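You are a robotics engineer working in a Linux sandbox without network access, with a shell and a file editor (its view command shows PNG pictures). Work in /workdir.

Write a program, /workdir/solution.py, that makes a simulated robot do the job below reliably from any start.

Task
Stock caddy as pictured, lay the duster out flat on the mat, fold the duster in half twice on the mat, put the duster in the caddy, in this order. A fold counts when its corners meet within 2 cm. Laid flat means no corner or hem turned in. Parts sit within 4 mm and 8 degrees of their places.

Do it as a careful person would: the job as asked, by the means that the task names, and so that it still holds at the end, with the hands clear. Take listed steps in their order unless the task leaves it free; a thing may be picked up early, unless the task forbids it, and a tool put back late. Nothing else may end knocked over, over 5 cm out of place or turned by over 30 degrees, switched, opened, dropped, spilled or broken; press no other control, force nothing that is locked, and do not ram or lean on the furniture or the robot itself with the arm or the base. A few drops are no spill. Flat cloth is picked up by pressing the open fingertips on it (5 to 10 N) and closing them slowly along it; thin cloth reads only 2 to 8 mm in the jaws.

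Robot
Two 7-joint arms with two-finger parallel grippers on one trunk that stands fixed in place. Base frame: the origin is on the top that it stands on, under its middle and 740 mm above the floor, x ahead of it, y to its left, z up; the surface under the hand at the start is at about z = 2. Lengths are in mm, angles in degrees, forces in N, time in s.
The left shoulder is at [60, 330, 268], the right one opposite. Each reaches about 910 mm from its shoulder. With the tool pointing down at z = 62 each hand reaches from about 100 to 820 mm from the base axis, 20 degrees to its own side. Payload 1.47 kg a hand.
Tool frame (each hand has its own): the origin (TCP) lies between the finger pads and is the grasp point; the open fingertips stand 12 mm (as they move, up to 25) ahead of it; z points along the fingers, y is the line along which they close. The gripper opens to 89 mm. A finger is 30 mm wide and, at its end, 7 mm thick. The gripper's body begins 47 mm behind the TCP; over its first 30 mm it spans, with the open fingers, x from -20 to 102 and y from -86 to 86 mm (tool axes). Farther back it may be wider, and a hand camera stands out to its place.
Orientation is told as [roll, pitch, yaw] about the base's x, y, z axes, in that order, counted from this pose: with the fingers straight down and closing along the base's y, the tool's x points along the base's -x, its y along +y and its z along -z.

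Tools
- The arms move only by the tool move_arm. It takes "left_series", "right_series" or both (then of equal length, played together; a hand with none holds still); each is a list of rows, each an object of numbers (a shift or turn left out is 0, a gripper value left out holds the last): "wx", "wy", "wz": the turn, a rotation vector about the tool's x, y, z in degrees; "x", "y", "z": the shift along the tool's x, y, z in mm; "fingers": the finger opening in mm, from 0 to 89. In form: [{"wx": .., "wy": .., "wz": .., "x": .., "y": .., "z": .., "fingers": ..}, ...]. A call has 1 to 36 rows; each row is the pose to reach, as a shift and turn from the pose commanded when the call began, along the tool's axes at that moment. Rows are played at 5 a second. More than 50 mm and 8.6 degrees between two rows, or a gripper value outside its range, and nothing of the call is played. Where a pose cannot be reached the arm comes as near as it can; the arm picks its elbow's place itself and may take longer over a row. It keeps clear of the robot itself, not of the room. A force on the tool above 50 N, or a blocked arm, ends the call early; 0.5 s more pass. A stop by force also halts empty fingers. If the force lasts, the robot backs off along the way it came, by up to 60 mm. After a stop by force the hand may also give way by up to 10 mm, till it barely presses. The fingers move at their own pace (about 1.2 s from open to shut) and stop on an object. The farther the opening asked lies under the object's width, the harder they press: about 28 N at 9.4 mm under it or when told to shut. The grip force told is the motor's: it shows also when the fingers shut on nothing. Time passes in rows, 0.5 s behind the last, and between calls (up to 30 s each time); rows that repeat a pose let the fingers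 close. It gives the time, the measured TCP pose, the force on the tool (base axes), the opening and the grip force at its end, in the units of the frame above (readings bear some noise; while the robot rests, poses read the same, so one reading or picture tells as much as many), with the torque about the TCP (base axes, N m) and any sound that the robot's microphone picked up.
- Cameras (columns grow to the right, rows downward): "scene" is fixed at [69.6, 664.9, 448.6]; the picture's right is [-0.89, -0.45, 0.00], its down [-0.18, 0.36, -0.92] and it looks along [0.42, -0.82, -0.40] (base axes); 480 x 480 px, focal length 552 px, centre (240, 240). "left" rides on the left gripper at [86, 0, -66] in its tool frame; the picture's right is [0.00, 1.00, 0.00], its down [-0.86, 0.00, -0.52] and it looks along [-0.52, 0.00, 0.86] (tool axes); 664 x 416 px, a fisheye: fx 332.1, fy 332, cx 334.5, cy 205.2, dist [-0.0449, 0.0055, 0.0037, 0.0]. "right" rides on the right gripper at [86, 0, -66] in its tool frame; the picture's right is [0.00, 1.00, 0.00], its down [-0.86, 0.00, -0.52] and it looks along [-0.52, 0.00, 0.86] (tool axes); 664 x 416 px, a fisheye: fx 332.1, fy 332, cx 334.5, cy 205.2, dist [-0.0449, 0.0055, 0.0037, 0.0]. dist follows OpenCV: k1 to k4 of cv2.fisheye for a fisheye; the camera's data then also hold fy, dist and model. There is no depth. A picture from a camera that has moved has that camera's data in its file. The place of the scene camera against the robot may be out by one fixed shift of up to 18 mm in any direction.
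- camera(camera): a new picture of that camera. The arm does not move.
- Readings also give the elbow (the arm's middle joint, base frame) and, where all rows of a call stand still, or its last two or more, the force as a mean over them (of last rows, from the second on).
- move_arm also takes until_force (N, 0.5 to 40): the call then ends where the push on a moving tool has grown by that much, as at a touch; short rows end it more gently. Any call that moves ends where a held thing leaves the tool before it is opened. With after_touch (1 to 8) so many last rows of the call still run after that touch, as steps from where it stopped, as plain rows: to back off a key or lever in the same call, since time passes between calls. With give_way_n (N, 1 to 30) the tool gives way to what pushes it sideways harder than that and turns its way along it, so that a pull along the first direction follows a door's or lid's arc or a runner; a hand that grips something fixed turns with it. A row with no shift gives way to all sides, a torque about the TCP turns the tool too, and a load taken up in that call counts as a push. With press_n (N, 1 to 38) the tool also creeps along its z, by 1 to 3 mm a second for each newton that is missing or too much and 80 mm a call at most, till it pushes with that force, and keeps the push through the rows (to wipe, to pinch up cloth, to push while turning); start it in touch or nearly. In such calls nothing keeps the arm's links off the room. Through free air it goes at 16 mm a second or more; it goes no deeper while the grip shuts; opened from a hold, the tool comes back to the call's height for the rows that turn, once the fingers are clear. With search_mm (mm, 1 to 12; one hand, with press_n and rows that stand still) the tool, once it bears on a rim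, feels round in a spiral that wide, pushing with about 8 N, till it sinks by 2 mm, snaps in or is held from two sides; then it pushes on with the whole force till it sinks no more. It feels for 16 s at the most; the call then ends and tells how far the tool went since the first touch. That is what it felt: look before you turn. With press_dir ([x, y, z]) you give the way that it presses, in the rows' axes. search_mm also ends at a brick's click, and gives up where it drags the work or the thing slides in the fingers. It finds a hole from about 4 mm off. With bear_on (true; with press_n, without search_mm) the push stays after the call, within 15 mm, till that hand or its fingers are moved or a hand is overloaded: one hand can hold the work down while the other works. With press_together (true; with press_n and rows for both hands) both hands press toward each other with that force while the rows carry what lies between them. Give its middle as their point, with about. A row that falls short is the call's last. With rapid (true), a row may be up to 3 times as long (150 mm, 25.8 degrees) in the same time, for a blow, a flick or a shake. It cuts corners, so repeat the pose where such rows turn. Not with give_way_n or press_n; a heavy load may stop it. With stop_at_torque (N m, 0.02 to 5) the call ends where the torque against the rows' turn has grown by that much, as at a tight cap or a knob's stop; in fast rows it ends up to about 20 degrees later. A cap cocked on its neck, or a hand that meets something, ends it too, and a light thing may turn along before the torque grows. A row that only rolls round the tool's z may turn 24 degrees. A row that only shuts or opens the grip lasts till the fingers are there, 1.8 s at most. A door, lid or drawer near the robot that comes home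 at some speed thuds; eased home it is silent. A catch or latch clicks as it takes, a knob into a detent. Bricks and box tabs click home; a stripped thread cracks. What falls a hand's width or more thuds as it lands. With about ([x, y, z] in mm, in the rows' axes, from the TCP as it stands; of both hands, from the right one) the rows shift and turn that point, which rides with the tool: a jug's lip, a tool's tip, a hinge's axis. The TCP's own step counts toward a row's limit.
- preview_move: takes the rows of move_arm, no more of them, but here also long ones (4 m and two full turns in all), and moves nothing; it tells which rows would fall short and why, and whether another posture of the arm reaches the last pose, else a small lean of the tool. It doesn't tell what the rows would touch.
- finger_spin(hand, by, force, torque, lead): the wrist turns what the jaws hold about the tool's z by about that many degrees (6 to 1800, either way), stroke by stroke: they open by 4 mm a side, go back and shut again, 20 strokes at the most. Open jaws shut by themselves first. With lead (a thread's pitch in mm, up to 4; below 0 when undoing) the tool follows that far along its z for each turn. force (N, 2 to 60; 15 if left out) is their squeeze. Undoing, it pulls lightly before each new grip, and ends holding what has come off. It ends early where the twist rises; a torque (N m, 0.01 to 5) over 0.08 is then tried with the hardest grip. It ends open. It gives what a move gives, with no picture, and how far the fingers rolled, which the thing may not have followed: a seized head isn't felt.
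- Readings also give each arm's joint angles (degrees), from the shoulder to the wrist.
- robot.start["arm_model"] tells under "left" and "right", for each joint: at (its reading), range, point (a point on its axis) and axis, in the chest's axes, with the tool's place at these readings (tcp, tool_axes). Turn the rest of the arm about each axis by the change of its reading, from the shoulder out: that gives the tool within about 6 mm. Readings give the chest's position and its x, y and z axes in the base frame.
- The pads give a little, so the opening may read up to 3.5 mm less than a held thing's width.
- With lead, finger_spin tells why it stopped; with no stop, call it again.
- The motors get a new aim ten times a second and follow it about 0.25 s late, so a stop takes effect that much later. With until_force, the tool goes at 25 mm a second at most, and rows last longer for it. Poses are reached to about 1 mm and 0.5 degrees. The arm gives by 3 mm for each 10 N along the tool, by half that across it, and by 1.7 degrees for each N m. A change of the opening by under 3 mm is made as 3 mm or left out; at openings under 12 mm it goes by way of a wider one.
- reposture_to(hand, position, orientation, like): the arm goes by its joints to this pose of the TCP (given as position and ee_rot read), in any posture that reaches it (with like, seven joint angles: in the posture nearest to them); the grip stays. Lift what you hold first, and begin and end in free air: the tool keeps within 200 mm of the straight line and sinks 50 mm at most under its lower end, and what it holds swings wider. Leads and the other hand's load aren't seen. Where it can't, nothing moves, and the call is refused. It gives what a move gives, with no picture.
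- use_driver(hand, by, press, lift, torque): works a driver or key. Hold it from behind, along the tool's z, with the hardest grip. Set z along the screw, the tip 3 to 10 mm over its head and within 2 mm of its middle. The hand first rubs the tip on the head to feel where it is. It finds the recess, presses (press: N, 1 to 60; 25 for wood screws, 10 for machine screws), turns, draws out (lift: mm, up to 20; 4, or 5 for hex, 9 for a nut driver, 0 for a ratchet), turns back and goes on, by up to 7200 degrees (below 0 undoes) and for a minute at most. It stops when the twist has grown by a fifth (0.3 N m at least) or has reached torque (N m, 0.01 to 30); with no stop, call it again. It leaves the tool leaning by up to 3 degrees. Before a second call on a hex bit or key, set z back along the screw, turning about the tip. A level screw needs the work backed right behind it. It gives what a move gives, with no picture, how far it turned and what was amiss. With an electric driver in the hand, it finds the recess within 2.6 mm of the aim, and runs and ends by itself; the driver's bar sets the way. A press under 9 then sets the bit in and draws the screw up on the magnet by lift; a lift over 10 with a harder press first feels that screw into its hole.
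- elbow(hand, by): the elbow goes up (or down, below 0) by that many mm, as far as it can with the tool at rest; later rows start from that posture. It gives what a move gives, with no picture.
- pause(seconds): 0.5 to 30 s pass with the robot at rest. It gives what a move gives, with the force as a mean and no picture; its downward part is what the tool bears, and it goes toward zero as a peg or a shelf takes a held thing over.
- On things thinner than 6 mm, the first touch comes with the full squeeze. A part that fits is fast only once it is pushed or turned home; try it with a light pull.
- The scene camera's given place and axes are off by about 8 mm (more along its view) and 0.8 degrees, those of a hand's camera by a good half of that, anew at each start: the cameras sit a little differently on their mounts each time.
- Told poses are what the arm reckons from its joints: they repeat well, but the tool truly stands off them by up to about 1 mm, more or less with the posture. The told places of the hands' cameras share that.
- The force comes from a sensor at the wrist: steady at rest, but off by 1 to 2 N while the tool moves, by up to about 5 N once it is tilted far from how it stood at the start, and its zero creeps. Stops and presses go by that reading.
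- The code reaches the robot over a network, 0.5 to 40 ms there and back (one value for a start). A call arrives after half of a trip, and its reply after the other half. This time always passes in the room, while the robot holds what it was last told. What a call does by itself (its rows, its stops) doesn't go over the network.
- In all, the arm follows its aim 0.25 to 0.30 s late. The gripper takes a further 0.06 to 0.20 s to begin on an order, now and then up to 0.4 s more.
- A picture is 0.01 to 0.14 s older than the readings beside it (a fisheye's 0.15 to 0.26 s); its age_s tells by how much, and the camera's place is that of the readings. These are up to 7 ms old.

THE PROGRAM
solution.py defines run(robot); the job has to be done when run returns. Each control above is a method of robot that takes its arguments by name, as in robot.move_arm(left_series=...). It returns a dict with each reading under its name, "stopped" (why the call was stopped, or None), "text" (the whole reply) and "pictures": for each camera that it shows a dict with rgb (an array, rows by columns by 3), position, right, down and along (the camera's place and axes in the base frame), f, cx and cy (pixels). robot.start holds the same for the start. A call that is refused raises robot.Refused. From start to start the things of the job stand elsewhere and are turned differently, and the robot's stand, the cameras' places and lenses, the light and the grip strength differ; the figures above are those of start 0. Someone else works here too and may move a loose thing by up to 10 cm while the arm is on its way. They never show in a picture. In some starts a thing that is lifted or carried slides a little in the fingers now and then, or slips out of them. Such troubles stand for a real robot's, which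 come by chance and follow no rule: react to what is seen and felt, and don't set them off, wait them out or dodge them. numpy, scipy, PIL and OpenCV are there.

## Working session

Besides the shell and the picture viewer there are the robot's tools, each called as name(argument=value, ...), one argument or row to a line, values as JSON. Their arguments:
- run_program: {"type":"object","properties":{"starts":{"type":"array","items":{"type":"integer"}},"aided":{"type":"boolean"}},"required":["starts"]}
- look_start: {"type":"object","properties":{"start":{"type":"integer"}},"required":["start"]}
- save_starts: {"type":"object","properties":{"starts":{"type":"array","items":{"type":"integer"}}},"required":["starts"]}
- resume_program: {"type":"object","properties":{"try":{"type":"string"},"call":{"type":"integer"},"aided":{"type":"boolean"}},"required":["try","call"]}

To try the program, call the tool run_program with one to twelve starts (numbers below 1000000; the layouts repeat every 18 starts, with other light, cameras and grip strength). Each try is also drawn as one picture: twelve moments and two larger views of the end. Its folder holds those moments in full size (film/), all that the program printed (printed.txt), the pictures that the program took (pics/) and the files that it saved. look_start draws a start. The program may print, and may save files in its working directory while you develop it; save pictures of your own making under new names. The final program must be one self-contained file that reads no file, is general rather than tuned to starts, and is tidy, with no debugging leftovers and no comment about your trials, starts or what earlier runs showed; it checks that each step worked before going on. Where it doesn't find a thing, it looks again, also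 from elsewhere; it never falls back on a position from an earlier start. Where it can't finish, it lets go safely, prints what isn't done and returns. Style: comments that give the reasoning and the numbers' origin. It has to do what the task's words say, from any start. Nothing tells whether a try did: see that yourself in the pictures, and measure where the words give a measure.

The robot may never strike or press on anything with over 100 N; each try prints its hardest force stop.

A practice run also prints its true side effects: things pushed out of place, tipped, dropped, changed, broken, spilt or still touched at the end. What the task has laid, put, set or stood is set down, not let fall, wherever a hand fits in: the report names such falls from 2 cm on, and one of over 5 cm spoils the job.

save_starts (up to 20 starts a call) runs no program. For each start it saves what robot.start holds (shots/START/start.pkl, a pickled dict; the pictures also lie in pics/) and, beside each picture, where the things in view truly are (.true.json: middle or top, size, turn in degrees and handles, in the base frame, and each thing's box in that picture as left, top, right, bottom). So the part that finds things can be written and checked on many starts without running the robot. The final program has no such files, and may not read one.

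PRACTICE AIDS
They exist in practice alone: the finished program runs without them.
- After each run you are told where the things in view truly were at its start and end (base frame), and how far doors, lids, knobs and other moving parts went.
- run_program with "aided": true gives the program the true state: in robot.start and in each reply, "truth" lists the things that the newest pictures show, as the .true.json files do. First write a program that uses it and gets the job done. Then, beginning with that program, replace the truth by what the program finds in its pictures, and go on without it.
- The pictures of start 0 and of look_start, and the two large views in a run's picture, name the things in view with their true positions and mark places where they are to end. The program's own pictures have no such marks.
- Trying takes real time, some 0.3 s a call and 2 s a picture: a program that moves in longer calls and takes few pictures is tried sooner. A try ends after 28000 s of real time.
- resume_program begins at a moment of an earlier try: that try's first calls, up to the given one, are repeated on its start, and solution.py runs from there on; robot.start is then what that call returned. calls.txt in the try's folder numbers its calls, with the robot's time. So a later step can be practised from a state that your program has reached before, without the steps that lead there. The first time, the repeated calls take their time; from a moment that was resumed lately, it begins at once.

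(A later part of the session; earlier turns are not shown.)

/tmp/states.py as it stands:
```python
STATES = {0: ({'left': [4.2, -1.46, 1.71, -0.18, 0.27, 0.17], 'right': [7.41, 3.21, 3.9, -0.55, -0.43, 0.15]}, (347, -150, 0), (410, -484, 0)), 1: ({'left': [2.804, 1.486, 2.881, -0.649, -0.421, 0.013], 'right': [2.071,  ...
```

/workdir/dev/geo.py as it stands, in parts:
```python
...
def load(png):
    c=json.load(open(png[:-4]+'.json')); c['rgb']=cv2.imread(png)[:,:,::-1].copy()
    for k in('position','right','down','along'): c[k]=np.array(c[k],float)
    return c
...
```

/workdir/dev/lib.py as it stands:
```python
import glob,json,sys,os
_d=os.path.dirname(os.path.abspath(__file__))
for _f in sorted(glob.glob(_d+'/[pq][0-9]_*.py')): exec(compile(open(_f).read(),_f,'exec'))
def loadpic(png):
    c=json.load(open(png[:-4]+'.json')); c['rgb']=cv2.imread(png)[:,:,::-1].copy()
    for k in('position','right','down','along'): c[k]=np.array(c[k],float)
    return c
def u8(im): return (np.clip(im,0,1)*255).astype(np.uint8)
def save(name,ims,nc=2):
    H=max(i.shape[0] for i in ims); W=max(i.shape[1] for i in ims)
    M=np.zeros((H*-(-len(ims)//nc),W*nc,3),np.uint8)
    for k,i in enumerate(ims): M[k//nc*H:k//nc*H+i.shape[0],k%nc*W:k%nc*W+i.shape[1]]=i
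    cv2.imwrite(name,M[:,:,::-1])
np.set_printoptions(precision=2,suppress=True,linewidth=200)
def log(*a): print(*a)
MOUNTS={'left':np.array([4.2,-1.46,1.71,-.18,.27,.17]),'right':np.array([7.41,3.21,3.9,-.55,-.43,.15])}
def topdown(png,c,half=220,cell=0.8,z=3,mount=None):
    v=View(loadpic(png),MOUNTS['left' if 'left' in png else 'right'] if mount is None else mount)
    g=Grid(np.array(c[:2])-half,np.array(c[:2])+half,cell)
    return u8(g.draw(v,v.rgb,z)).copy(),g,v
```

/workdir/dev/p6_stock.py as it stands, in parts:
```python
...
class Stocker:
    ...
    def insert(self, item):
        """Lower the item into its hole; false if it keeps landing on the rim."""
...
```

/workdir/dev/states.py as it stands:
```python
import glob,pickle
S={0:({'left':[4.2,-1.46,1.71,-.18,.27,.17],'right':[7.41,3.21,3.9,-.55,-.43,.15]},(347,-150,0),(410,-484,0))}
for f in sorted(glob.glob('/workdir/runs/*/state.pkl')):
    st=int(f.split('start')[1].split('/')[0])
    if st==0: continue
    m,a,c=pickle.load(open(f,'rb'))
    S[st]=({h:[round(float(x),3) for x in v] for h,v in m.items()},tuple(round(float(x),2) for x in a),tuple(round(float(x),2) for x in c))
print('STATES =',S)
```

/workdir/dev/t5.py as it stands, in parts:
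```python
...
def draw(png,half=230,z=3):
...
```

run_program(
  starts=[2,4,7,8],
  aided=true,
)

```text
start 2: the program ran to its end; ended at 349 s after 196 calls; force stops 0; side effects: none; picture: runs/048_start2/film.png
truly, at the start (base frame, mm): screen spray middle [302.0, 315.0, 58.0], turned -14.0 degrees; swab tube middle [376.0, 29.0, 45.0], turned -26.0 degrees; air blower middle [520.0, 182.0, 54.0], turned -3.0 degrees; keyboard brush middle [458.0, 77.0, 48.0], turned -132.0 degrees; putty pot middle [393.0, 108.0, 30.0], turned -130.0 degrees; duster middle [209.0, 108.0, 17.0], its own corners [[311.0, 153.0, 11.0], [273.0, 82.0, 23.0], [110.0, 74.0, 1.0], [196.0, 190.0, 1.0]], 25% lying open; mat top [297.0, -200.0, 2.0], turned -90.0 degrees; caddy top [238.0, -525.0, 4.0], turned -90.0 degrees; leaflet middle [587.0, -209.0, 133.0], turned -89.0 degrees
truly, at the end (base frame, mm): screen spray middle [364.0, -436.0, 62.0], turned -46.0 degrees; swab tube middle [364.0, -479.0, 49.0], turned -56.0 degrees; air blower middle [365.0, -529.0, 58.0], turned -32.0 degrees; keyboard brush middle [364.0, -577.0, 52.0], turned -153.0 degrees; putty pot middle [364.0, -617.0, 34.0], turned -160.0 degrees; duster middle [435.0, 116.0, 7.0], its own corners [[477.0, 146.0, 1.0], [548.0, 189.0, 9.0], [319.0, 118.0, 3.0], [270.0, 98.0, 1.0]], 51% lying open; mat top [297.0, -200.0, 2.0], turned -90.0 degrees; caddy top [238.0, -525.0, 4.0], turned -90.0 degrees; caddy middle [267.0, -525.0, 15.0], turned -90.0 degrees; leaflet middle [587.0, -209.0, 133.0], turned -89.0 degrees

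start 4: the program ran to its end; ended at 246 s after 161 calls; force stops 0; side effects: none; picture: runs/048_start4/film.png
truly, at the start (base frame, mm): screen spray middle [639.0, 163.0, 58.0], turned 112.0 degrees; swab tube middle [412.0, 263.0, 45.0], turned 108.0 degrees; air blower middle [398.0, 18.0, 54.0], turned -117.0 degrees; keyboard brush middle [681.0, 22.0, 48.0], turned 88.0 degrees; putty pot middle [487.0, 105.0, 30.0], turned 70.0 degrees; duster middle [248.0, 19.0, 16.0], its own corners [[351.0, 48.0, 1.0], [299.0, -10.0, 20.0], [159.0, -67.0, 1.0], [164.0, 65.0, 16.0]], 26% lying open; mat top [347.0, -250.0, 2.0], turned -90.0 degrees; caddy top [288.0, -575.0, 4.0], turned -90.0 degrees; leaflet middle [646.0, -270.0, 133.0], turned -90.0 degrees; caddy middle [317.0, -575.0, 15.0], turned -90.0 degrees; red t-shirt middle [348.0, 487.0, 30.0], its own corners (two of the hem, then the upper outer ends) [[313.0, 498.0, 2.0], [323.0, 556.0, 2.0], [304.0, 519.0, 23.0], [383.0, 487.0, 2.0]], the middle of its top edge [381.0, 551.0, 2.0], 21% lying open
truly, at the end (base frame, mm): screen spray middle [413.0, -485.0, 62.0], turned 82.0 degrees; swab tube middle [414.0, -530.0, 49.0], turned 78.0 degrees; air blower middle [413.0, -578.0, 58.0], turned -126.0 degrees; keyboard brush middle [681.0, 22.0, 48.0], turned 88.0 degrees; putty pot middle [413.0, -667.0, 34.0], turned 40.0 degrees; duster middle [248.0, 19.0, 16.0], its own corners [[351.0, 48.0, 1.0], [299.0, -10.0, 20.0], [159.0, -67.0, 1.0], [164.0, 65.0, 16.0]], 26% lying open; mat top [347.0, -250.0, 2.0], turned -90.0 degrees; caddy top [288.0, -575.0, 4.0], turned -90.0 degrees; caddy middle [317.0, -575.0, 15.0], turned -90.0 degrees; red t-shirt middle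 [348.0, 487.0, 30.0], its own corners (two of the hem, then the upper outer ends) [[313.0, 498.0, 2.0], [323.0, 556.0, 2.0], [304.0, 519.0, 23.0], [383.0, 487.0, 2.0]], the middle of its top edge [381.0, 551.0, 2.0], 21% lying open; leaflet middle [646.0, -270.0, 133.0], turned -90.0 degrees
Trying again: no hand can get at the keyboard brush
Trying again: no hand can get at the keyboard brush
Trying again: no hand can get at the keyboard brush
Trying again: no hand can get at the keyboard brush
Trying again: no hand can get at the keyboard brush
Trying again: no hand can get at the keyboard brush
Trying again: no hand can get at the keyboard brush
Trying again: no hand can get at the keyboard brush
Trying again: no hand can get at the keyboard brush
Trying again: no hand can get at the keyboard brush
Trying again: no hand can get at the keyboard brush
Trying again: no hand can get at the keyboard brush
Trying again: no hand can get at the keyboard brush
Trying again: no hand can get at the keyboard brush

start 7: the program ran to its end; ended at 343 s after 182 calls; force stops 0; side effects: none; picture: runs/048_start7/film.png
truly, at the start (base frame, mm): screen spray middle [451.0, 214.0, 58.0], turned 72.0 degrees; swab tube middle [540.0, 110.0, 45.0], turned -105.0 degrees; air blower middle [470.0, 146.0, 54.0], turned -159.0 degrees; keyboard brush middle [340.0, 80.0, 48.0], turned -101.0 degrees; putty pot middle [552.0, 161.0, 30.0], turned 98.0 degrees; duster middle [253.0, 138.0, 20.0], its own corners [[342.0, 182.0, 5.0], [339.0, 108.0, 11.0], [184.0, 137.0, 2.0], [229.0, 216.0, 1.0]], 23% lying open; mat top [347.0, -150.0, 2.0], turned -90.0 degrees; caddy top [288.0, -475.0, 4.0], turned -90.0 degrees; leaflet middle [640.0, -164.0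, 133.0], turned -89.0 degrees
truly, at the end (base frame, mm): screen spray middle [415.0, -386.0, 62.0], turned 43.0 degrees; swab tube middle [415.0, -428.0, 49.0], turned -115.0 degrees; air blower middle [415.0, -478.0, 58.0], turned 171.0 degrees; keyboard brush middle [415.0, -526.0, 52.0], turned -131.0 degrees; putty pot middle [414.0, -567.0, 34.0], turned 67.0 degrees; duster middle [439.0, 135.0, 10.0], its own corners [[605.0, 153.0, 17.0], [393.0, 116.0, 1.0], [264.0, 158.0, 4.0], [425.0, 193.0, 19.0]], 45% lying open; mat top [347.0, -150.0, 2.0], turned -90.0 degrees; caddy top [288.0, -475.0, 4.0], turned -90.0 degrees; caddy middle [317.0, -475.0, 15.0], turned -90.0 degrees; black plug middle [339.0, -779.0, 6.0], turned -90.0 degrees

start 8: the program ran to its end; ended at 328 s after 174 calls; force stops 0; side effects: none; picture: runs/048_start8/film.png
truly, at the start (base frame, mm): screen spray middle [401.0, -34.0, 58.0], turned -29.0 degrees; swab tube middle [242.0, -8.0, 45.0], turned 78.0 degrees; air blower middle [375.0, 93.0, 54.0], turned 99.0 degrees; keyboard brush middle [462.0, 99.0, 48.0], turned 77.0 degrees; putty pot middle [582.0, 49.0, 30.0], turned -84.0 degrees; duster middle [148.0, 68.0, 19.0], its own corners [[236.0, 132.0, 19.0], [211.0, 48.0, 18.0], [78.0, 25.0, 1.0], [62.0, 120.0, 6.0]], 23% lying open; mat top [297.0, -250.0, 2.0], turned -90.0 degrees; caddy top [238.0, -575.0, 4.0], turned -90.0 degrees; leaflet middle [594.0, -267.0, 133.0], turned -91.0 degrees; caddy middle [267.0, -575.0, 15.0], turned -90.0 degrees
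truly, at the end (base frame, mm): screen spray middle [364.0, -485.0, 62.0], turned -59.0 degrees; swab tube middle [364.0, -529.0, 49.0], turned 48.0 degrees; air blower middle [365.0, -578.0, 58.0], turned 60.0 degrees; keyboard brush middle [365.0, -626.0, 52.0], turned 47.0 degrees; putty pot middle [364.0, -667.0, 34.0], turned 133.0 degrees; duster middle [193.0, 56.0, 13.0], its own corners [[252.0, 132.0, 1.0], [243.0, 34.0, 1.0], [185.0, 115.0, 2.0], [188.0, 103.0, 6.0]], 26% lying open; mat top [297.0, -250.0, 2.0], turned -90.0 degrees; caddy top [238.0, -575.0, 4.0], turned -90.0 degrees; caddy middle [267.0, -575.0, 15.0], turned -90.0 degrees; leaflet middle [594.0, -267.0, 133.0], turned -91.0 degrees
```

```bash
cd /workdir; for s in 2 7 8; do echo == $s; sed -n '/STOCKED/,$p' runs/048_start$s/log.txt | grep -v 'level\|squared\|released\|pinched' | cut -c1-200; done; grep -i 'brush\|crash' runs/048_start4/log.txt | head -5 | cut -c1-200; ls -l --time-style=full-iso runs/048_*/log.txt | cut -c30-; cat > dev/t9.py <<'E'
# maps of the duster looks after stocking, one row a run
import sys; sys.path.insert(0,'dev')
from t5 import *
N=int(os.environ.get('N',4)); ims=[]
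for R in sys.argv[1:]:
    row=[]
    for f in sorted(glob.glob(R+'/pics/*.png'))[::-1]:
        if 'scene' in f or len(row)>=N: continue
        c=json.load(open(f[:-4]+'.json'))
        if c['along'][2]>-0.93: break
        try: row.append(draw(f,200)[0])
        except Exception: pass
    row=row[::-1]; ims+=row+[np.zeros((400,400,3),np.uint8)]*(N-len(row))
save('v/a.png',ims,N)
E
python3 dev/t9.py runs/048_start2 runs/048_start7 runs/048_start8
```

```text
== 2
[ 416] STOCKED 220.8
[ 431] LOOK 0.24 t 230 [[311,153,11],[273,82,23],[110,74,1],[196,190,1]] AB 121 DC 165 AD 81 BC 144 AC 216 BD 134 top 58 0.25 open 88.4 46.0
[ 431]     [([99, 54], 1.0, 2, 88, 101), ([194, 186], 1.7, 0, 40, 65), ([202, 23], 3.2, 11, 64, 87), ([300, 158], 3.6, 0, 100, 28), ([277, 81], 3.8, 1, 32, 34)]
[ 431] plan 17.8 room 29 [{'left': ([280, 139, 28], 261)}, {'left': ([560, 127, 33], 225)}]
[ 554] eased t 259 [[321,153,1],[281,84,24],[110,74,1],[193,199,1]] AB 136 DC 173 AD 83 BC 150 AC 225 BD 147 top 48 0.27 open 5.2 46.0
[ 582] hanging t 263 [[149,27,307],[144,57,306],[122,142,109],[188,146,90]] AB 251 DC 216 AD 30 BC 69 AC 231 BD 238 top 390 0.11 open 3.2 46.0
[ 634] LOOK 0.29 t 275 [[486,103,1],[470,57,11],[299,170,10],[338,168,4]] AB 162 DC 205 AD 50 BC 40 AC 199 BD 173 top 37 0.31 open 88.8 46.0
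[ 634]     [([300, 170], 1.1, 2, 69, 40), ([325, 92], 1.7, 0, 101, 67), ([481, 49], 3.0, 7, 100, 57), ([360, 197], 3.2, 0, 28, 28)]
[ 634] plan 5.5 room 29 [{'left': ([344, 117, 28], 96)}, {'left': ([560, 127, 33], 225)}]
[ 696] eased t 295 [[488,103,1],[466,57,5],[311,171,1],[337,169,5]] AB 165 DC 192 AD 51 BC 26 AC 190 BD 171 top 36 0.28 open 2.4 46.0
[ 724] hanging t 301 [[235,133,65],[141,67,151],[184,91,352],[211,187,196]] AB 144 DC 207 AD 143 BC 185 AC 295 BD 146 top 390 0.13 open 2.4 46.0
[ 762] LOOK 0.32 t 312 [[330,174,1],[327,120,15],[555,71,1],[451,171,1]] AB 121 DC 234 AD 56 BC 144 AC 247 BD 135 top 27 0.34 open 88.8 46.0
[ 762]     [([346, 208], 0.7, 1, 85, 227), ([324, 115], 0.8, 1, 235, 83), ([560, 70], 2.2, 0, 82, 236), ([579, 176], 2.3, 8, 227, 87)]
[ 762] plan 7.1 room 22 [{'left': ([362, 182, 27], 166)}, {'left': ([560, 127, 33], 44)}]
[ 820] eased t 332 [[332,182,1],[333,142,26],[558,74,1],[447,173,1]] AB 115 DC 236 AD 47 BC 149 AC 250 BD 121 top 26 0.32 open 2.0 46.0
[ 844] hanging t 338 [[210,110,190],[181,152,322],[143,135,164],[192,86,107]] AB 88 DC 163 AD 142 BC 90 AC 76 BD 225 top 392 0.14 open 2.0 46.0
[ 877] LOOK 0.47 t 349 [[477,146,1],[548,189,9],[319,118,3],[270,98,1]] AB 212 DC 240 AD 83 BC 53 AC 160 BD 293 top 29 0.51 open 88.4 46.0
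[ 877]     [([272, 99], 0.7, 2, 120, 198), ([353, -4], 1.0, 0, 231, 119), ([579, 147], 2.1, 0, 43, 36), ([520, 211], 2.5, 2, 81, 30)]
== 7
[ 367] STOCKED 196.6
[ 379] LOOK 0.22 t 204 [[342,182,5],[339,108,11],[184,137,2],[229,216,1]] AB 118 DC 158 AD 74 BC 91 AC 164 BD 154 top 63 0.23 open 88.4 46.4
[ 379]     [([226, 210], 2.4, 0, 64, 63), ([167, 65], 3.0, 15, 108, 83)]
[ 379] plan 14.1 room 20 [{'right': ([318, 157, 28], -6)}, {'right': ([560, 131, 33], -44)}]
[ 545] eased t 239 [[343,167,10],[344,134,22],[184,137,2],[221,219,1]] AB 133 DC 161 AD 35 BC 90 AC 162 BD 151 top 52 0.21 open 88.4 4.4
[ 583] hanging t 244 [[207,124,372],[174,166,276],[188,134,160],[138,224,248]] AB 174 DC 121 AD 110 BC 135 AC 213 BD 74 top 415 0.12 open 88.4 4.0
[ 647] LOOK 0.33 t 261 [[594,117,16],[446,127,1],[330,153,1],[389,250,2]] AB 245 DC 119 AD 149 BC 114 AC 267 BD 136 top 53 0.36 open 88.4 40.0
[ 647]     [([341, 74], 0.3, 1, 221, 64), ([389, 246], 0.4, 1, 92, 166), ([594, 118], 4.1, 0, 75, 36), ([332, 141], 4.9, 1, 65, 107)]
[ 647] plan 8.6 room 42 [{'left': ([398, 217, 28], 153)}, {'left': ([560, 181, 33], 45)}]
[ 701] eased t 280 [[595,119,16],[446,129,1],[330,155,1],[384,241,1]] AB 244 DC 119 AD 150 BC 102 AC 268 BD 128 top 53 0.33 open 2.4 40.0
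[ 725] hanging t 285 [[237,99,190],[105,167,65],[212,195,148],[199,191,357]] AB 194 DC 138 AD 194 BC 209 AC 108 BD 308 top 390 0.15 open 2.4 40.0
[ 757] LOOK 0.42 t 297 [[425,108,3],[250,154,3],[423,153,1],[575,179,1]] AB 166 DC 173 AD 181 BC 154 AC 45 BD 326 top 44 0.45 open 88.8 40.0
[ 757]     [([587, 192], 0.6, 1, 99, 134), ([248, 152], 0.7, 2, 93, 121), ([384, 108], 1.2, 1, 29, 29)]
[ 757] plan 7.0 room 20 [{'right': ([407, 129, 28], -179)}, {'right': ([560, 131, 33], -44)}]
[ 822] eased t 322 [[423,103,5],[253,150,3],[424,152,1],[567,188,1]] AB 167 DC 171 AD 176 BC 147 AC 49 BD 316 top 32 0.44 open 88.8 3.2
[ 844] hanging t 328 [[247,116,375],[208,136,131],[132,189,87],[170,159,232]] AB 168 DC 103 AD 248 BC 153 AC 319 BD 110 top 392 0.18 open 88.8 2.4
[ 881] LOOK 0.42 t 343 [[605,153,17],[393,116,1],[264,158,4],[425,193,19]] AB 184 DC 136 AD 216 BC 165 AC 341 BD 85 top 31 0.45 open 88.8 39.6
[ 881]     [([265, 156], 0.4, 1, 107, 148), ([599, 152], 1.7, 0, 40, 28), ([600, 114], 1.9, 2, 30, 181), ([319, 56], 3.2, 0, 68, 105), ([397, 50], 3.4, 0, 31, 69)]
== 8
[ 334] STOCKED 179.1
[ 349] LOOK 0.22 t 190 [[236,132,19],[211,48,18],[78,25,1],[62,120,6]] AB 175 DC 136 AD 88 BC 96 AC 192 BD 166 top 69 0.23 open 88.7 45.9
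[ 349]     [([137, -22], 2.4, 9, 65, 81), ([215, 46], 3.3, 4, 41, 32), ([230, 111], 3.8, 3, 31, 31), ([56, 117], 4.0, 3, 34, 31)]
[ 349] plan 18.7 room 29 [{'left': ([218, 108, 28], 260)}, {'left': ([560, 70, 33], 225)}]
[ 485] eased t 219 [[229,140,2],[220,48,19],[77,23,1],[60,119,4]] AB 170 DC 146 AD 94 BC 98 AC 192 BD 176 top 48 0.24 open 3.7 45.9
[ 522] hanging t 224 [[201,94,360],[194,25,292],[185,70,102],[176,83,191]] AB 171 DC 195 AD 97 BC 90 AC 260 BD 118 top 390 0.11 open 3.1 45.9
[ 579] LOOK 0.28 t 235 [[583,102,1],[468,77,1],[316,124,2],[395,124,1]] AB 189 DC 159 AD 118 BC 79 AC 268 BD 87 top 36 0.31 open 88.7 45.9
[ 579]     [([324, 33], 1.4, 3, 81, 75), ([411, 152], 2.5, 3, 42, 86), ([545, 37], 2.9, 1, 29, 108), ([570, 85], 2.9, 6, 34, 40), ([324, 128], 4.1, 4, 92, 40)]
[ 579] plan 6.2 room 29 [{'right': ([405, 121, 28], -54)}, {'right': ([560, 70, 33], -134)}]
[ 683] eased t 269 [[584,103,1],[470,76,1],[323,140,2],[398,134,1]] AB 189 DC 160 AD 117 BC 75 AC 264 BD 92 top 39 0.31 open 88.7 1.4
[ 703] TROUBLE right hand did not arrive: stopped in row 17 (right hand): the held thing left the tool; the commanded pose is now the measured one
[ 728] LOOK 0.23 t 290 [[225,135,1],[245,38,1],[194,118,3],[194,107,11]] AB 43 DC 95 AD 99 BC 14 AC 35 BD 86 top 61 0.24 open 88.7 40.1
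[ 728]     [([235, 133], 2.1, 1, 29, 86), ([131, 110], 2.5, 0, 31, 37), ([267, -3], 2.6, 1, 39, 146), ([98, 41], 4.7, 6, 36, 34)]
[ 729] plan 6.9 room 26 [{'right': ([226, 104, 28], -53)}, {'right': ([560, 70, 33], -134)}]
[ 801] eased t 314 [[240,137,1],[245,39,1],[202,127,1],[205,113,4]] AB 43 DC 98 AD 98 BC 15 AC 39 BD 84 top 54 0.25 open 88.7 0.0
[ 801] TROUBLE the fingers came up empty
[ 825] LOOK 0.24 t 328 [[252,132,1],[243,34,1],[185,115,2],[188,103,6]] AB 70 DC 100 AD 98 BC 13 AC 69 BD 88 top 53 0.26 open 88.7 40.1
[ 825]     [([243, 136], 1.5, 2, 30, 82), ([266, -7], 2.7, 1, 41, 146), ([96, 38], 3.1, 4, 32, 35), ([117, 95], 4.0, 4, 32, 71)]
[  44]   see keyboard brush 0.37 [-545.6  170.9] 
[ 140]   see keyboard brush 0.58 [-1.8 -3.2] 
[ 286] TROUBLE no hand can get at the keyboard brush
[ 295]   see keyboard brush 0.47 [0.4 3.1] 
[ 295] TROUBLE no hand can get at the keyboard brush
0 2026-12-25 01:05:08.579105408 +0000 runs/048_start2/log.txt
8 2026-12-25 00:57:57.411084795 +0000 runs/048_start4/log.txt
1 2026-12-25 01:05:13.934271210 +0000 runs/048_start7/log.txt
6 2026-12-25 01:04:14.195102808 +0000 runs/048_start8/log.txt
```

View /workdir/v/a.png

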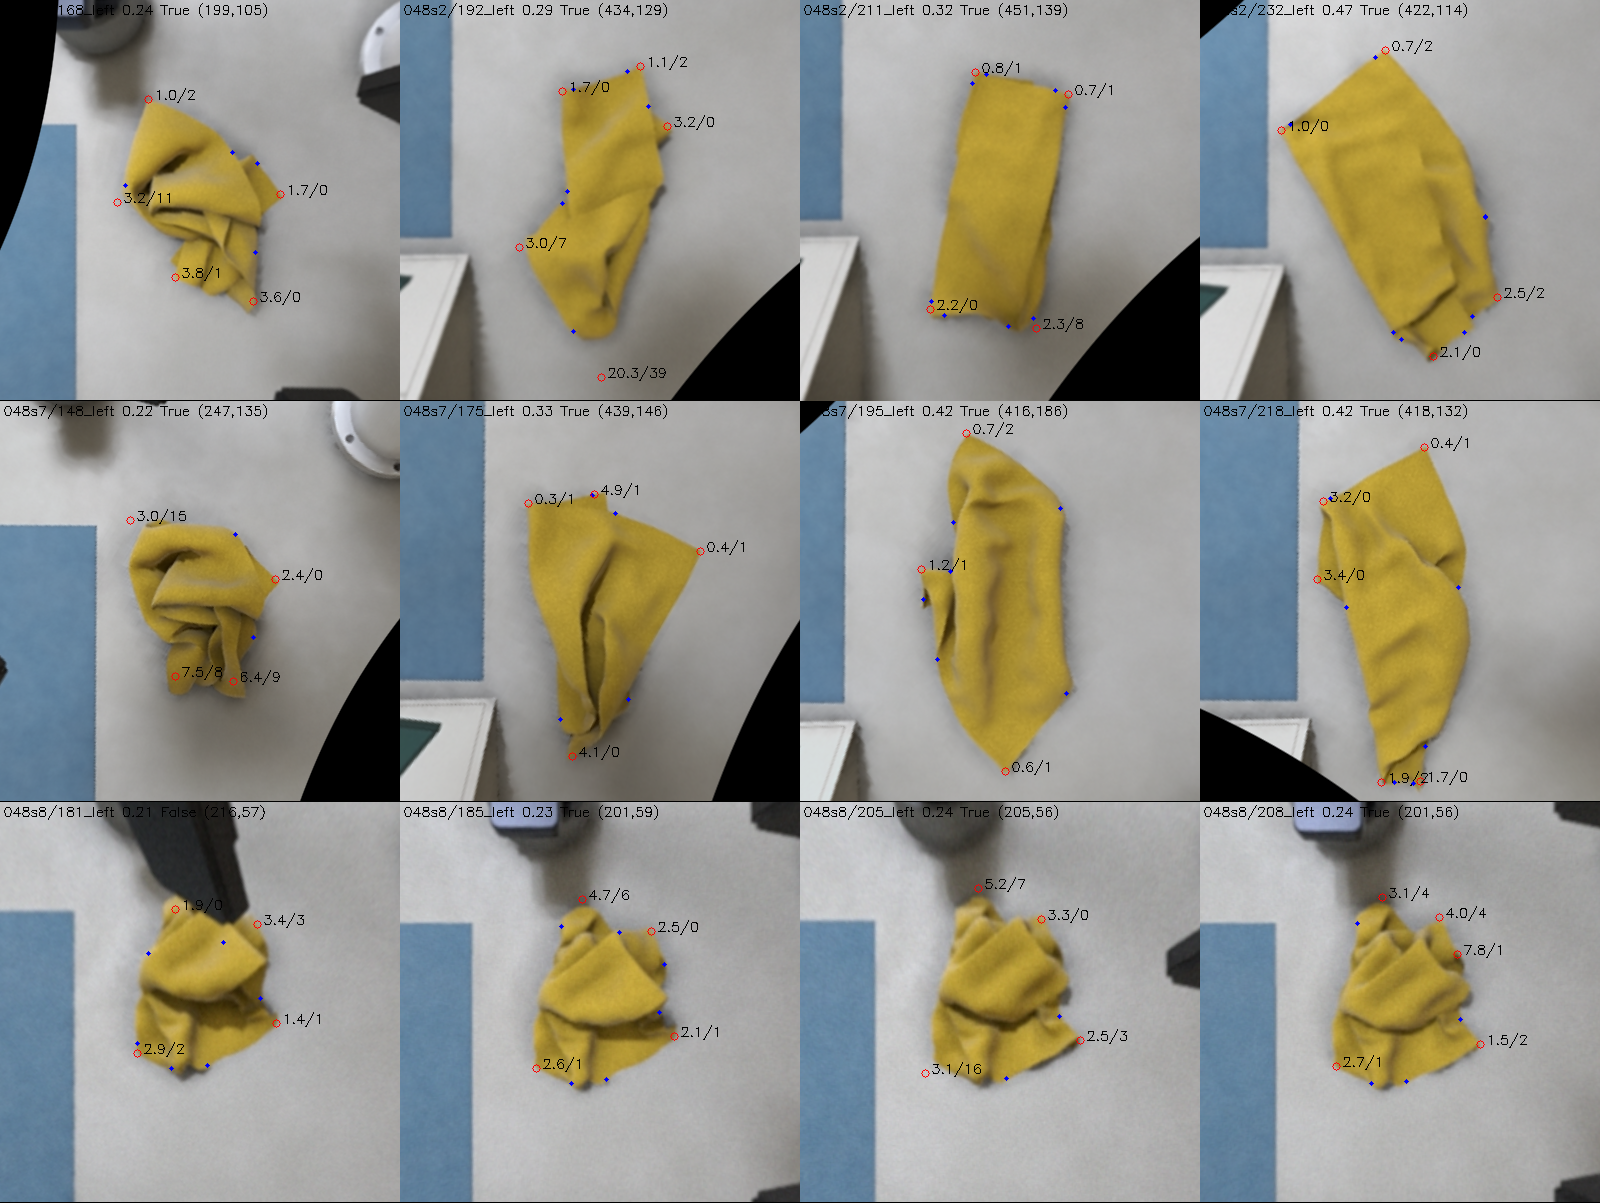

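```bash
cd /workdir; python3 - <<'E'
import json,glob,numpy as np
R=[]
for s in range(18):
    T={}
    for f in glob.glob(f'shots/{s}/**/*.true.json',recursive=True):
        d=json.load(open(f)); L=d if isinstance(d,list) else d.get('things',d)
        for t in L: T[t['name']]=t
    m=np.array(T['mat'].get('top',T['mat'].get('centre'))); l=T['leaflet']
    R.append((np.array(l['centre'])-m)[:2].astype(int).tolist())
    if s==0: print({k:v for k,v in l.items() if k!='box'})
    far=[(n[:5],(np.array(T[n]['centre'])-m)[:2].astype(int).tolist()) for n in ('screen spray','swab tube','air blower','keyboard brush','putty pot') if n in T and T[n]['centre'][0]-m[0]>230]
    print(s,far,end='; ')
print(); print(R)
E
sed -n '/STOCKED/,$p' runs/048_start7/log.txt | grep 'level\|squared' | head -8 | cut -c1-120; awk '$2>196 && $2<262' runs/048_start7/calls.txt | tr '\n' ' '
```

```text
{'name': 'leaflet', 'centre': [643.0, -158.0, 133.0], 'size': [420.0, 193.0, 265.0], 'yaw': -89.0, 'tilt': 0, 'foot_top_z': [0.0, 265.0]}
0 [('swab ', [279, 332])]; 1 []; 2 []; 3 []; 4 [('scree', [292, 413]), ('keybo', [334, 272])]; 5 [('keybo', [262, 284])]; 6 []; 7 []; 8 [('putty', [285, 299])]; 9 [('putty', [245, 324])]; 10 []; 11 [('putty', [263, 286])]; 12 [('putty', [254, 344])]; 13 [('keybo', [281, 314])]; 14 []; 15 [('swab ', [265, 235]), ('putty', [325, 334])]; 16 [('keybo', [270, 276])]; 17 []; 
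[[296, -8], [294, -5], [290, -9], [294, -41], [299, -20], [291, 5], [290, -59], [293, -14], [297, -17], [299, -20], [299, -20], [290, -25], [299, -37], [299, -20], [298, -2], [299, -37], [299, -7], [299, -20]]
[ 400] squared from [  35.   26.   30.  107.  -16.   52. -100.] in 1.3 t=218.1 right [318.2, 157.8, 109.8] [0.1, 0.1, -6
[ 430] level {'right': (1.26, 7.2, 28.1)}
[ 437] level {'right': (1.42, 8.9, 27.8)}
[ 445] level {'right': (1.11, 7.8, 27.7)}
[ 453] level {'right': (0.93, 7.1, 27.4)}
[ 462] level {'right': (1.06, 7.5, 27.4)}
[ 668] level {'left': (-0.65, 10.3, 26.1)}
[ 672] level {'left': (0.5, 7.1, 26.2)}
116 196.6 s pause 117 196.7 s camera 118 198.4 s move_arm 119 203.0 s move_arm 120 204.1 s pause 121 204.1 s camera 122 208.0 s move_arm 123 213.1 s move_arm 124 216.8 s move_arm 125 218.1 s reposture_to 126 219.0 s move_arm 127 220.1 s pause 128 222.8 s move_arm 129 224.0 s move_arm 130 225.2 s move_arm 131 226.3 s move_arm 132 227.4 s move_arm 133 228.6 s move_arm 134 237.6 s move_arm 135 239.1 s move_arm 136 242.8 s move_arm 137 243.9 s pause 138 248.6 s move_arm 139 250.1 s move_arm 140 251.2 s move_arm 141 255.9 s move_arm 142 259.7 s move_arm 143 260.8 s pause 144 260.8 s camera 
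```

```bash
cd /workdir; ls dev; wc -l dev/*.py; cat dev/mk.sh; cat dev/p0_head.py dev/p1_motion.py
```

```text
base0.py
c1.py
c10.py
c11.py
c12.py
c13.py
c14.py
c15.py
c16.py
c17.py
c18.py
c19.py
c2.py
c20.py
c21.py
c3.py
c4.py
c5.py
c6.py
c7.py
c8.py
c9.py
d1.py
d2.py
dbg.py
e1.py
e2.py
e3.py
e4.py
e5.py
e6.py
geo.py
lib.py
mk.sh
mont.py
old_p8.txt
p0_head.py
p1_motion.py
p2_view.py
p3_fix.py
p4_items.py
p5_bench.py
p6_stock.py
p7_sheet.py
p8_hands.py
p9_lay.py
rep.sh
states.py
t1.py
t2.py
t3.py
t4.py
t5.py
t6.py
t7.py
t8.py
t9.py
zoom.py
    68 dev/base0.py
    16 dev/c1.py
    22 dev/c10.py
    12 dev/c11.py
    18 dev/c12.py
    16 dev/c13.py
     9 dev/c14.py
    15 dev/c15.py
    12 dev/c16.py
    11 dev/c17.py
    17 dev/c18.py
    15 dev/c19.py
    34 dev/c2.py
    16 dev/c20.py
    18 dev/c21.py
    32 dev/c3.py
    28 dev/c4.py
     9 dev/c5.py
    20 dev/c6.py
    11 dev/c7.py
    28 dev/c8.py
    13 dev/c9.py
     9 dev/d1.py
    13 dev/d2.py
    37 dev/dbg.py
    18 dev/e1.py
    10 dev/e2.py
    10 dev/e3.py
     7 dev/e4.py
    22 dev/e5.py
    10 dev/e6.py
    16 dev/geo.py
    20 dev/lib.py
    15 dev/mont.py
    63 dev/p0_head.py
   237 dev/p1_motion.py
   159 dev/p2_view.py
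   147 dev/p3_fix.py
   147 dev/p4_items.py
   137 dev/p5_bench.py
   314 dev/p6_stock.py
   110 dev/p7_sheet.py
   144 dev/p8_hands.py
   131 dev/p9_lay.py
     8 dev/states.py
    26 dev/t1.py
    15 dev/t2.py
    16 dev/t3.py
    16 dev/t4.py
    24 dev/t5.py
    12 dev/t6.py
    16 dev/t7.py
    15 dev/t8.py
    14 dev/t9.py
    10 dev/zoom.py
  2388 total
#!/bin/sh
# development build: all parts, the logging helpers and a driver
cd /workdir; python3 dev/states.py > /tmp/states.py; cat dev/p[0-9]_*.py dev/q[0-9]_*.py dev/dbg.py /tmp/states.py "$@" > solution.py 2>/dev/null; python3 -m py_compile solution.py && date
"""Stock the cleaning caddy, lay the duster flat, fold it twice and put it in the caddy.

Lengths are in mm, angles in degrees, forces in N, all in the base frame.
"""
from collections import namedtuple
from itertools import permutations, product

import cv2
import numpy as np
from scipy import ndimage
from scipy.optimize import least_squares, minimize
from scipy.spatial.transform import Rotation

HANDS = ("left", "right")
UP = np.array([0.0, 0.0, 1.0])


class Trouble(Exception):
    """A step that did not work out."""


def other(hand):
    return "left" if hand == "right" else "right"


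def unit(v):
    v = np.asarray(v, float)
    return v / (np.linalg.norm(v, axis=-1, keepdims=True) + 1e-12)


def dist(a, b):
    return float(np.linalg.norm(np.subtract(a, b)))


def heading(v):
    return float(np.degrees(np.arctan2(v[1], v[0])))


def bearing(angle):
    """The level unit vector with that heading."""
    return np.array([np.cos(np.radians(angle)), np.sin(np.radians(angle))])


def leftward(v):
    """A level vector turned by a quarter turn to the left."""
    v = np.asarray(v, float)
    return np.stack([-v[..., 1], v[..., 0]], -1)


def wrap(angle, about=0.0, period=360.0):
    return about + (angle - about + period / 2) % period - period / 2


def at_height(xy, z):
    xy = np.asarray(xy, float)[..., :2]
    return np.concatenate([xy, np.broadcast_to(z, xy.shape[:-1])[..., None]], -1)


def turn(vector):
    """The rotation matrix of a rotation vector in degrees."""
    return Rotation.from_rotvec(np.asarray(vector, float), degrees=True).as_matrix()


# ---------------------------------------------------------------------------------------------
# Poses and motion
# ---------------------------------------------------------------------------------------------

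TOOL_DOWN = np.diag([-1.0, 1.0, -1.0])    # the tool's axes at roll = pitch = yaw = 0
CAMERA_AT = np.array([86.0, 0.0, -66.0])  # a hand camera in its tool frame
CAMERA_TILT = 31.0                        # it looks this far across the tool's z
ROW_TURN = 8.0                            # a row may turn 8.6 degrees
WRIST_RANGE = 165.0                       # the last joint ends at 175 degrees
OPEN = 89.0
# From the arm model: the sixth joint lies 247 mm behind the TCP and 76 mm aside, toward the base,
# and the elbow's range lets it be 139 to 648 mm from the shoulder.
WRIST_BEHIND, WRIST_OFFSET, STRETCH = 247.0, 76.0, (135.0, 640.0)
SHOULDER_Z, UPPER_ARM, FOREARM = 268.0, 298.0, 351.0


class Pose(namedtuple("Pose", "position yaw lean")):
    """A tool pose: fingers down, turned by yaw, then leant by a level rotation vector."""

    def __new__(cls, position, yaw, lean=(0.0, 0.0)):
        return super().__new__(cls, np.array(position, float), float(yaw), np.array(lean, float))

    @property
    def axes(self):
        return turn([*self.lean, 0.0]) @ turn([0.0, 0.0, self.yaw]) @ TOOL_DOWN

    @classmethod
    def from_axes(cls, position, axes):
        pivot = np.cross(-UP, axes[:, 2])
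        angle = np.degrees(np.arctan2(np.linalg.norm(pivot), -axes[2, 2]))
        lean = angle * unit(pivot)
        return cls(position, heading(-(turn(-lean) @ axes)[:, 0]), lean[:2])

    def moved(self, shift):
        return Pose(self.position + shift, self.yaw, self.lean)

    def at(self, position):
        return Pose(position, self.yaw, self.lean)

    def at_z(self, z):
        return self.at(at_height(self.position, z))

    def toward(self, other, share):
        return Pose(*(a + share * (b - a) for a, b in zip(self, other)))


def lean_toward(direction, angle):
    """The lean that makes the fingers point that far toward a level direction."""
    return -angle * leftward(unit(np.asarray(direction)[:2]))


def camera_pose(camera, yaw, tilt=CAMERA_TILT):
    """The tool pose that puts its camera at a point; with the full tilt it looks straight down."""
    pose = Pose(camera, yaw, lean_toward(bearing(yaw), -tilt))
    return pose.moved(-pose.axes @ CAMERA_AT)


def tip_reach(opening):
    """How far the fingertips stand ahead of the TCP: 12 when open, 25 when shut, along an arc."""
    return float(np.interp(opening, [0, 20, 40, 60, 75, 89], [25.0, 24.5, 23.0, 20.0, 16.5, 12.0]))


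class Arms:
    """Both arms, driven by absolute poses; keeps the newest readings."""

    def __init__(self, robot):
        self.robot = robot
        self.reading = dict(robot.start)
        self.stopped = None
        self.base = {h: np.array(robot.start["arm_model"][h]["point"][0][:2]) for h in HANDS}
        self.aim = {h: self.pose(h) for h in HANDS}  # the pose last commanded, which rows count from

    def call(self, control, **arguments):
        try:
            reply = getattr(self.robot, control)(**arguments)
        except self.robot.Refused as why:
            raise Trouble(f"{control} was refused: {why}") from None
        self.reading.update(reply)
        self.stopped = reply["stopped"]
        return reply

    def opening(self, hand):
        return self.reading[hand + "_opening"]

    def squeeze(self, hand):
        return self.reading[hand + "_finger_force"]

    def force(self, hand):
        return np.array(self.reading[hand + "_force"])

    def torque(self, hand):
        return np.array(self.reading[hand + "_ft_torque"])

    def radius(self, hand, point):
        return dist(point[:2], self.base[hand])

    def mid_yaw(self, hand, point):
        """The yaw that has the last joint in mid-range: the camera faces away from the arm's base."""
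        return heading(point[:2] - self.base[hand]) + (180.0 if hand == "left" else -180.0)

    def wrist(self, hand, point, yaw):
        """About how far from its middle the last joint stands at such a pose."""
        return abs(wrap(yaw - self.mid_yaw(hand, np.asarray(point))))

    def ease(self, hand, pose):
        """How far a pose is from the limits of the upright arm, in mm or degrees; below 0 it is beyond one."""
        wrist = pose.position - WRIST_BEHIND * pose.axes[:, 2]
        radius = self.radius(hand, wrist)
        stretch = np.hypot(radius - WRIST_OFFSET, wrist[2] - SHOULDER_Z)
        return min(radius - 160, stretch - STRETCH[0], STRETCH[1] - stretch,
                   WRIST_RANGE - self.wrist(hand, wrist, pose.yaw))

    def spheres(self, hand, pose):
        """Middles and radii of spheres round the upright arm; the joints' housings stand out sideways."""
        shoulder = at_height(self.base[hand], SHOULDER_Z)
        flange = pose.position - WRIST_BEHIND * pose.axes[:, 2]
        outward = at_height(unit((flange - shoulder)[:2]), 0.0)
        wrist = flange - WRIST_OFFSET * unit(outward - pose.axes[:, 2] * (outward @ pose.axes[:, 2]))
        stretch, line = dist(wrist, shoulder), unit(wrist - shoulder)
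        along = np.clip((stretch ** 2 + UPPER_ARM ** 2 - FOREARM ** 2) / (2 * stretch), -UPPER_ARM, UPPER_ARM)
        elbow = shoulder + along * line + np.sqrt(UPPER_ARM ** 2 - along ** 2) * np.cross(line, np.cross(UP, outward))
        middles = [*np.linspace(shoulder, shoulder - UP * 200, 3), *np.linspace(shoulder, elbow, 4)[1:],
                   *np.linspace(elbow, wrist, 5)[1:], *np.linspace(flange, pose.position, 4),
                   *(pose.position + pose.axes @ part for part in (CAMERA_AT, (0, 45, -50), (0, -45, -50)))]
        return np.array(middles), np.array([140, 65, 65, 100, 100, 110, 70, 70, 70, 90, 55, 55, 55, 30, 35, 40, 40])

    def gap(self, **poses):
        """The room between the arms, with the hands at these poses or else where they are."""
        (a, ra), (b, rb) = (self.spheres(h, poses.get(h, self.aim[h])) for h in HANDS)
        return float((np.linalg.norm(a[:, None] - b, axis=2) - ra[:, None] - rb).min())

    def pose(self, hand):
        """The measured pose. Its yaw counts whole turns, so that no move winds past the wrist's stop."""
        axes = Rotation.from_euler("xyz", self.reading[hand + "_ee_rot"], degrees=True).as_matrix()
        pose = Pose.from_axes(self.reading[hand + "_position"], axes @ TOOL_DOWN)
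        joint = self.reading[hand + "_joint angles"][6] * (1 if hand == "left" else -1)
        return Pose(pose.position, wrap(pose.yaw, self.mid_yaw(hand, pose.position) + joint), pose.lean)

    def unwound(self, hand, pose):
        return Pose(pose.position, wrap(pose.yaw, self.mid_yaw(hand, pose.position)), pose.lean)

    def rows(self, hand, poses, fingers=None):
        now = self.aim[hand]
        back = now.axes.T
        rows = []
        for pose in poses:
            shift = back @ (pose.position - now.position)
            twist = Rotation.from_matrix(back @ pose.axes).as_rotvec(degrees=True)
            row = dict(zip(("x", "y", "z", "wx", "wy", "wz"), map(float, (*shift, *twist))))
            rows.append(row if fingers is None else dict(row, fingers=float(fingers)))
        return rows

    def follow(self, paths, step=45.0, fingers=None, **options):
        """Move through way poses, {hand: [pose, ...]}, `step` mm a row; two hands keep in step."""
        tracks = {h: [self.aim[h]] for h in paths}
        for goals in zip(*paths.values()):
            legs = {h: (tracks[h][-1], self.unwound(h, goal)) for h, goal in zip(paths, goals)}
            count = int(np.ceil(max(max(
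                dist(a.position, b.position) / step,
                np.hypot(b.yaw - a.yaw, dist(a.lean, b.lean) * 1.1) / ROW_TURN, 0.01)
                for a, b in legs.values())))
            for h, (a, b) in legs.items():
                tracks[h] += [a.toward(b, k / count) for k in range(1, count + 1)]
        tracks = {h: track[1:] for h, track in tracks.items()}
        while True:
            # A call has 36 rows at most, and its turn must stay under half a revolution.
            count = min(36, *(len(track) for track in tracks.values()))
            while any(abs(track[count - 1].yaw - track[0].yaw) > 150 for track in tracks.values()):
                count -= 1
            series = {h + "_series": self.rows(h, track[:count], fingers) for h, track in tracks.items()}
            self.call("move_arm", **series, **options)
            ends = {h: track[count - 1] for h, track in tracks.items()}
            tracks = {h: track[count:] for h, track in tracks.items()}
            self.track_aims(ends)
            if self.stopped or any(self.missed(h, end) for h, end in ends.items()):
                return False
            if not any(tracks.values()):
                return True

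    def track_aims(self, goals):
        """The arm ends up to 1 mm beside its aim, at random; so trust the goal, unless it gave up on it."""
        for hand, goal in goals.items():
            now = self.pose(hand)
            goal = Pose(goal.position, wrap(goal.yaw, now.yaw), goal.lean)
            off = self.stopped or dist(now.position, goal.position) > 4 or self.missed(hand, goal)
            self.aim[hand] = goal.toward(now, 1.0 if off else 0.2)

    def missed(self, hand, goal):
        now = self.pose(hand)
        twist = np.degrees(Rotation.from_matrix(now.axes.T @ goal.axes).magnitude())
        return dist(now.position, goal.position) > 8 or twist > 4

    def go(self, hand, *poses, **options):
        self.go_both({hand: poses}, **options)

    def go_both(self, paths, **options):
        if not self.follow(paths, **options):
            raise Trouble(f"{' and '.join(paths)} hand did not arrive: {self.stopped or 'out of reach'}")

    def can_reach(self, hand, *poses):
        """Ask the robot whether the way through these poses is open to the arm."""
        track = [self.aim[hand]]
        for pose in poses:
            a, b = track[-1], self.unwound(hand, pose)
            count = int(abs(b.yaw - a.yaw) // 60) + 1
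            track += [a.toward(b, k / count) for k in range(1, count + 1)]
        reply = self.robot.preview_move(**{hand + "_series": self.rows(hand, track[1:])})
        return "fall short" not in reply["text"]

    def square_up(self, hand, tolerance=30.0):
        """Undo the elbow's drift, which brings joints to their stops and swings the wrist toward the other arm."""
        joints, pose = self.reading[hand + "_joint angles"], self.aim[hand]
        if max(abs(joints[2]), abs(joints[4])) > tolerance:
            side = 1 if hand == "left" else -1
            upright = [-side * heading(pose.position[:2] - self.base[hand]), 0.0, 0.0, joints[3], 0.0, joints[5],
                       side * (pose.yaw - self.mid_yaw(hand, pose.position))]
            angles = Rotation.from_matrix(pose.axes @ TOOL_DOWN).as_euler("xyz", degrees=True)
            t=self.reading['t']  #DBG
            try:
                self.call("reposture_to", hand=hand, position=pose.position.tolist(), orientation=angles.tolist(),
                          like=[float(angle) for angle in upright])
            except Trouble as why:
                log(why)  #DBG
                return
            show(self,hand,'squared from %s in %.1f'%(np.round(joints),self.reading['t']-t))  #DBG
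            self.track_aims({hand: pose})

    def set_fingers(self, hands, opening, **options):
        self.call("move_arm", **{h + "_series": [{"fingers": float(opening)}] for h in hands}, **options)

    def press(self, rows, force, **options):
        """Play rows, {hand: [row, ...]}, while the tools press along their z; they end where that took them."""
        reply = self.call("move_arm", **{h + "_series": rows[h] for h in rows}, press_n=force, **options)
        self.aim.update({h: self.pose(h) for h in rows})
        return reply
```

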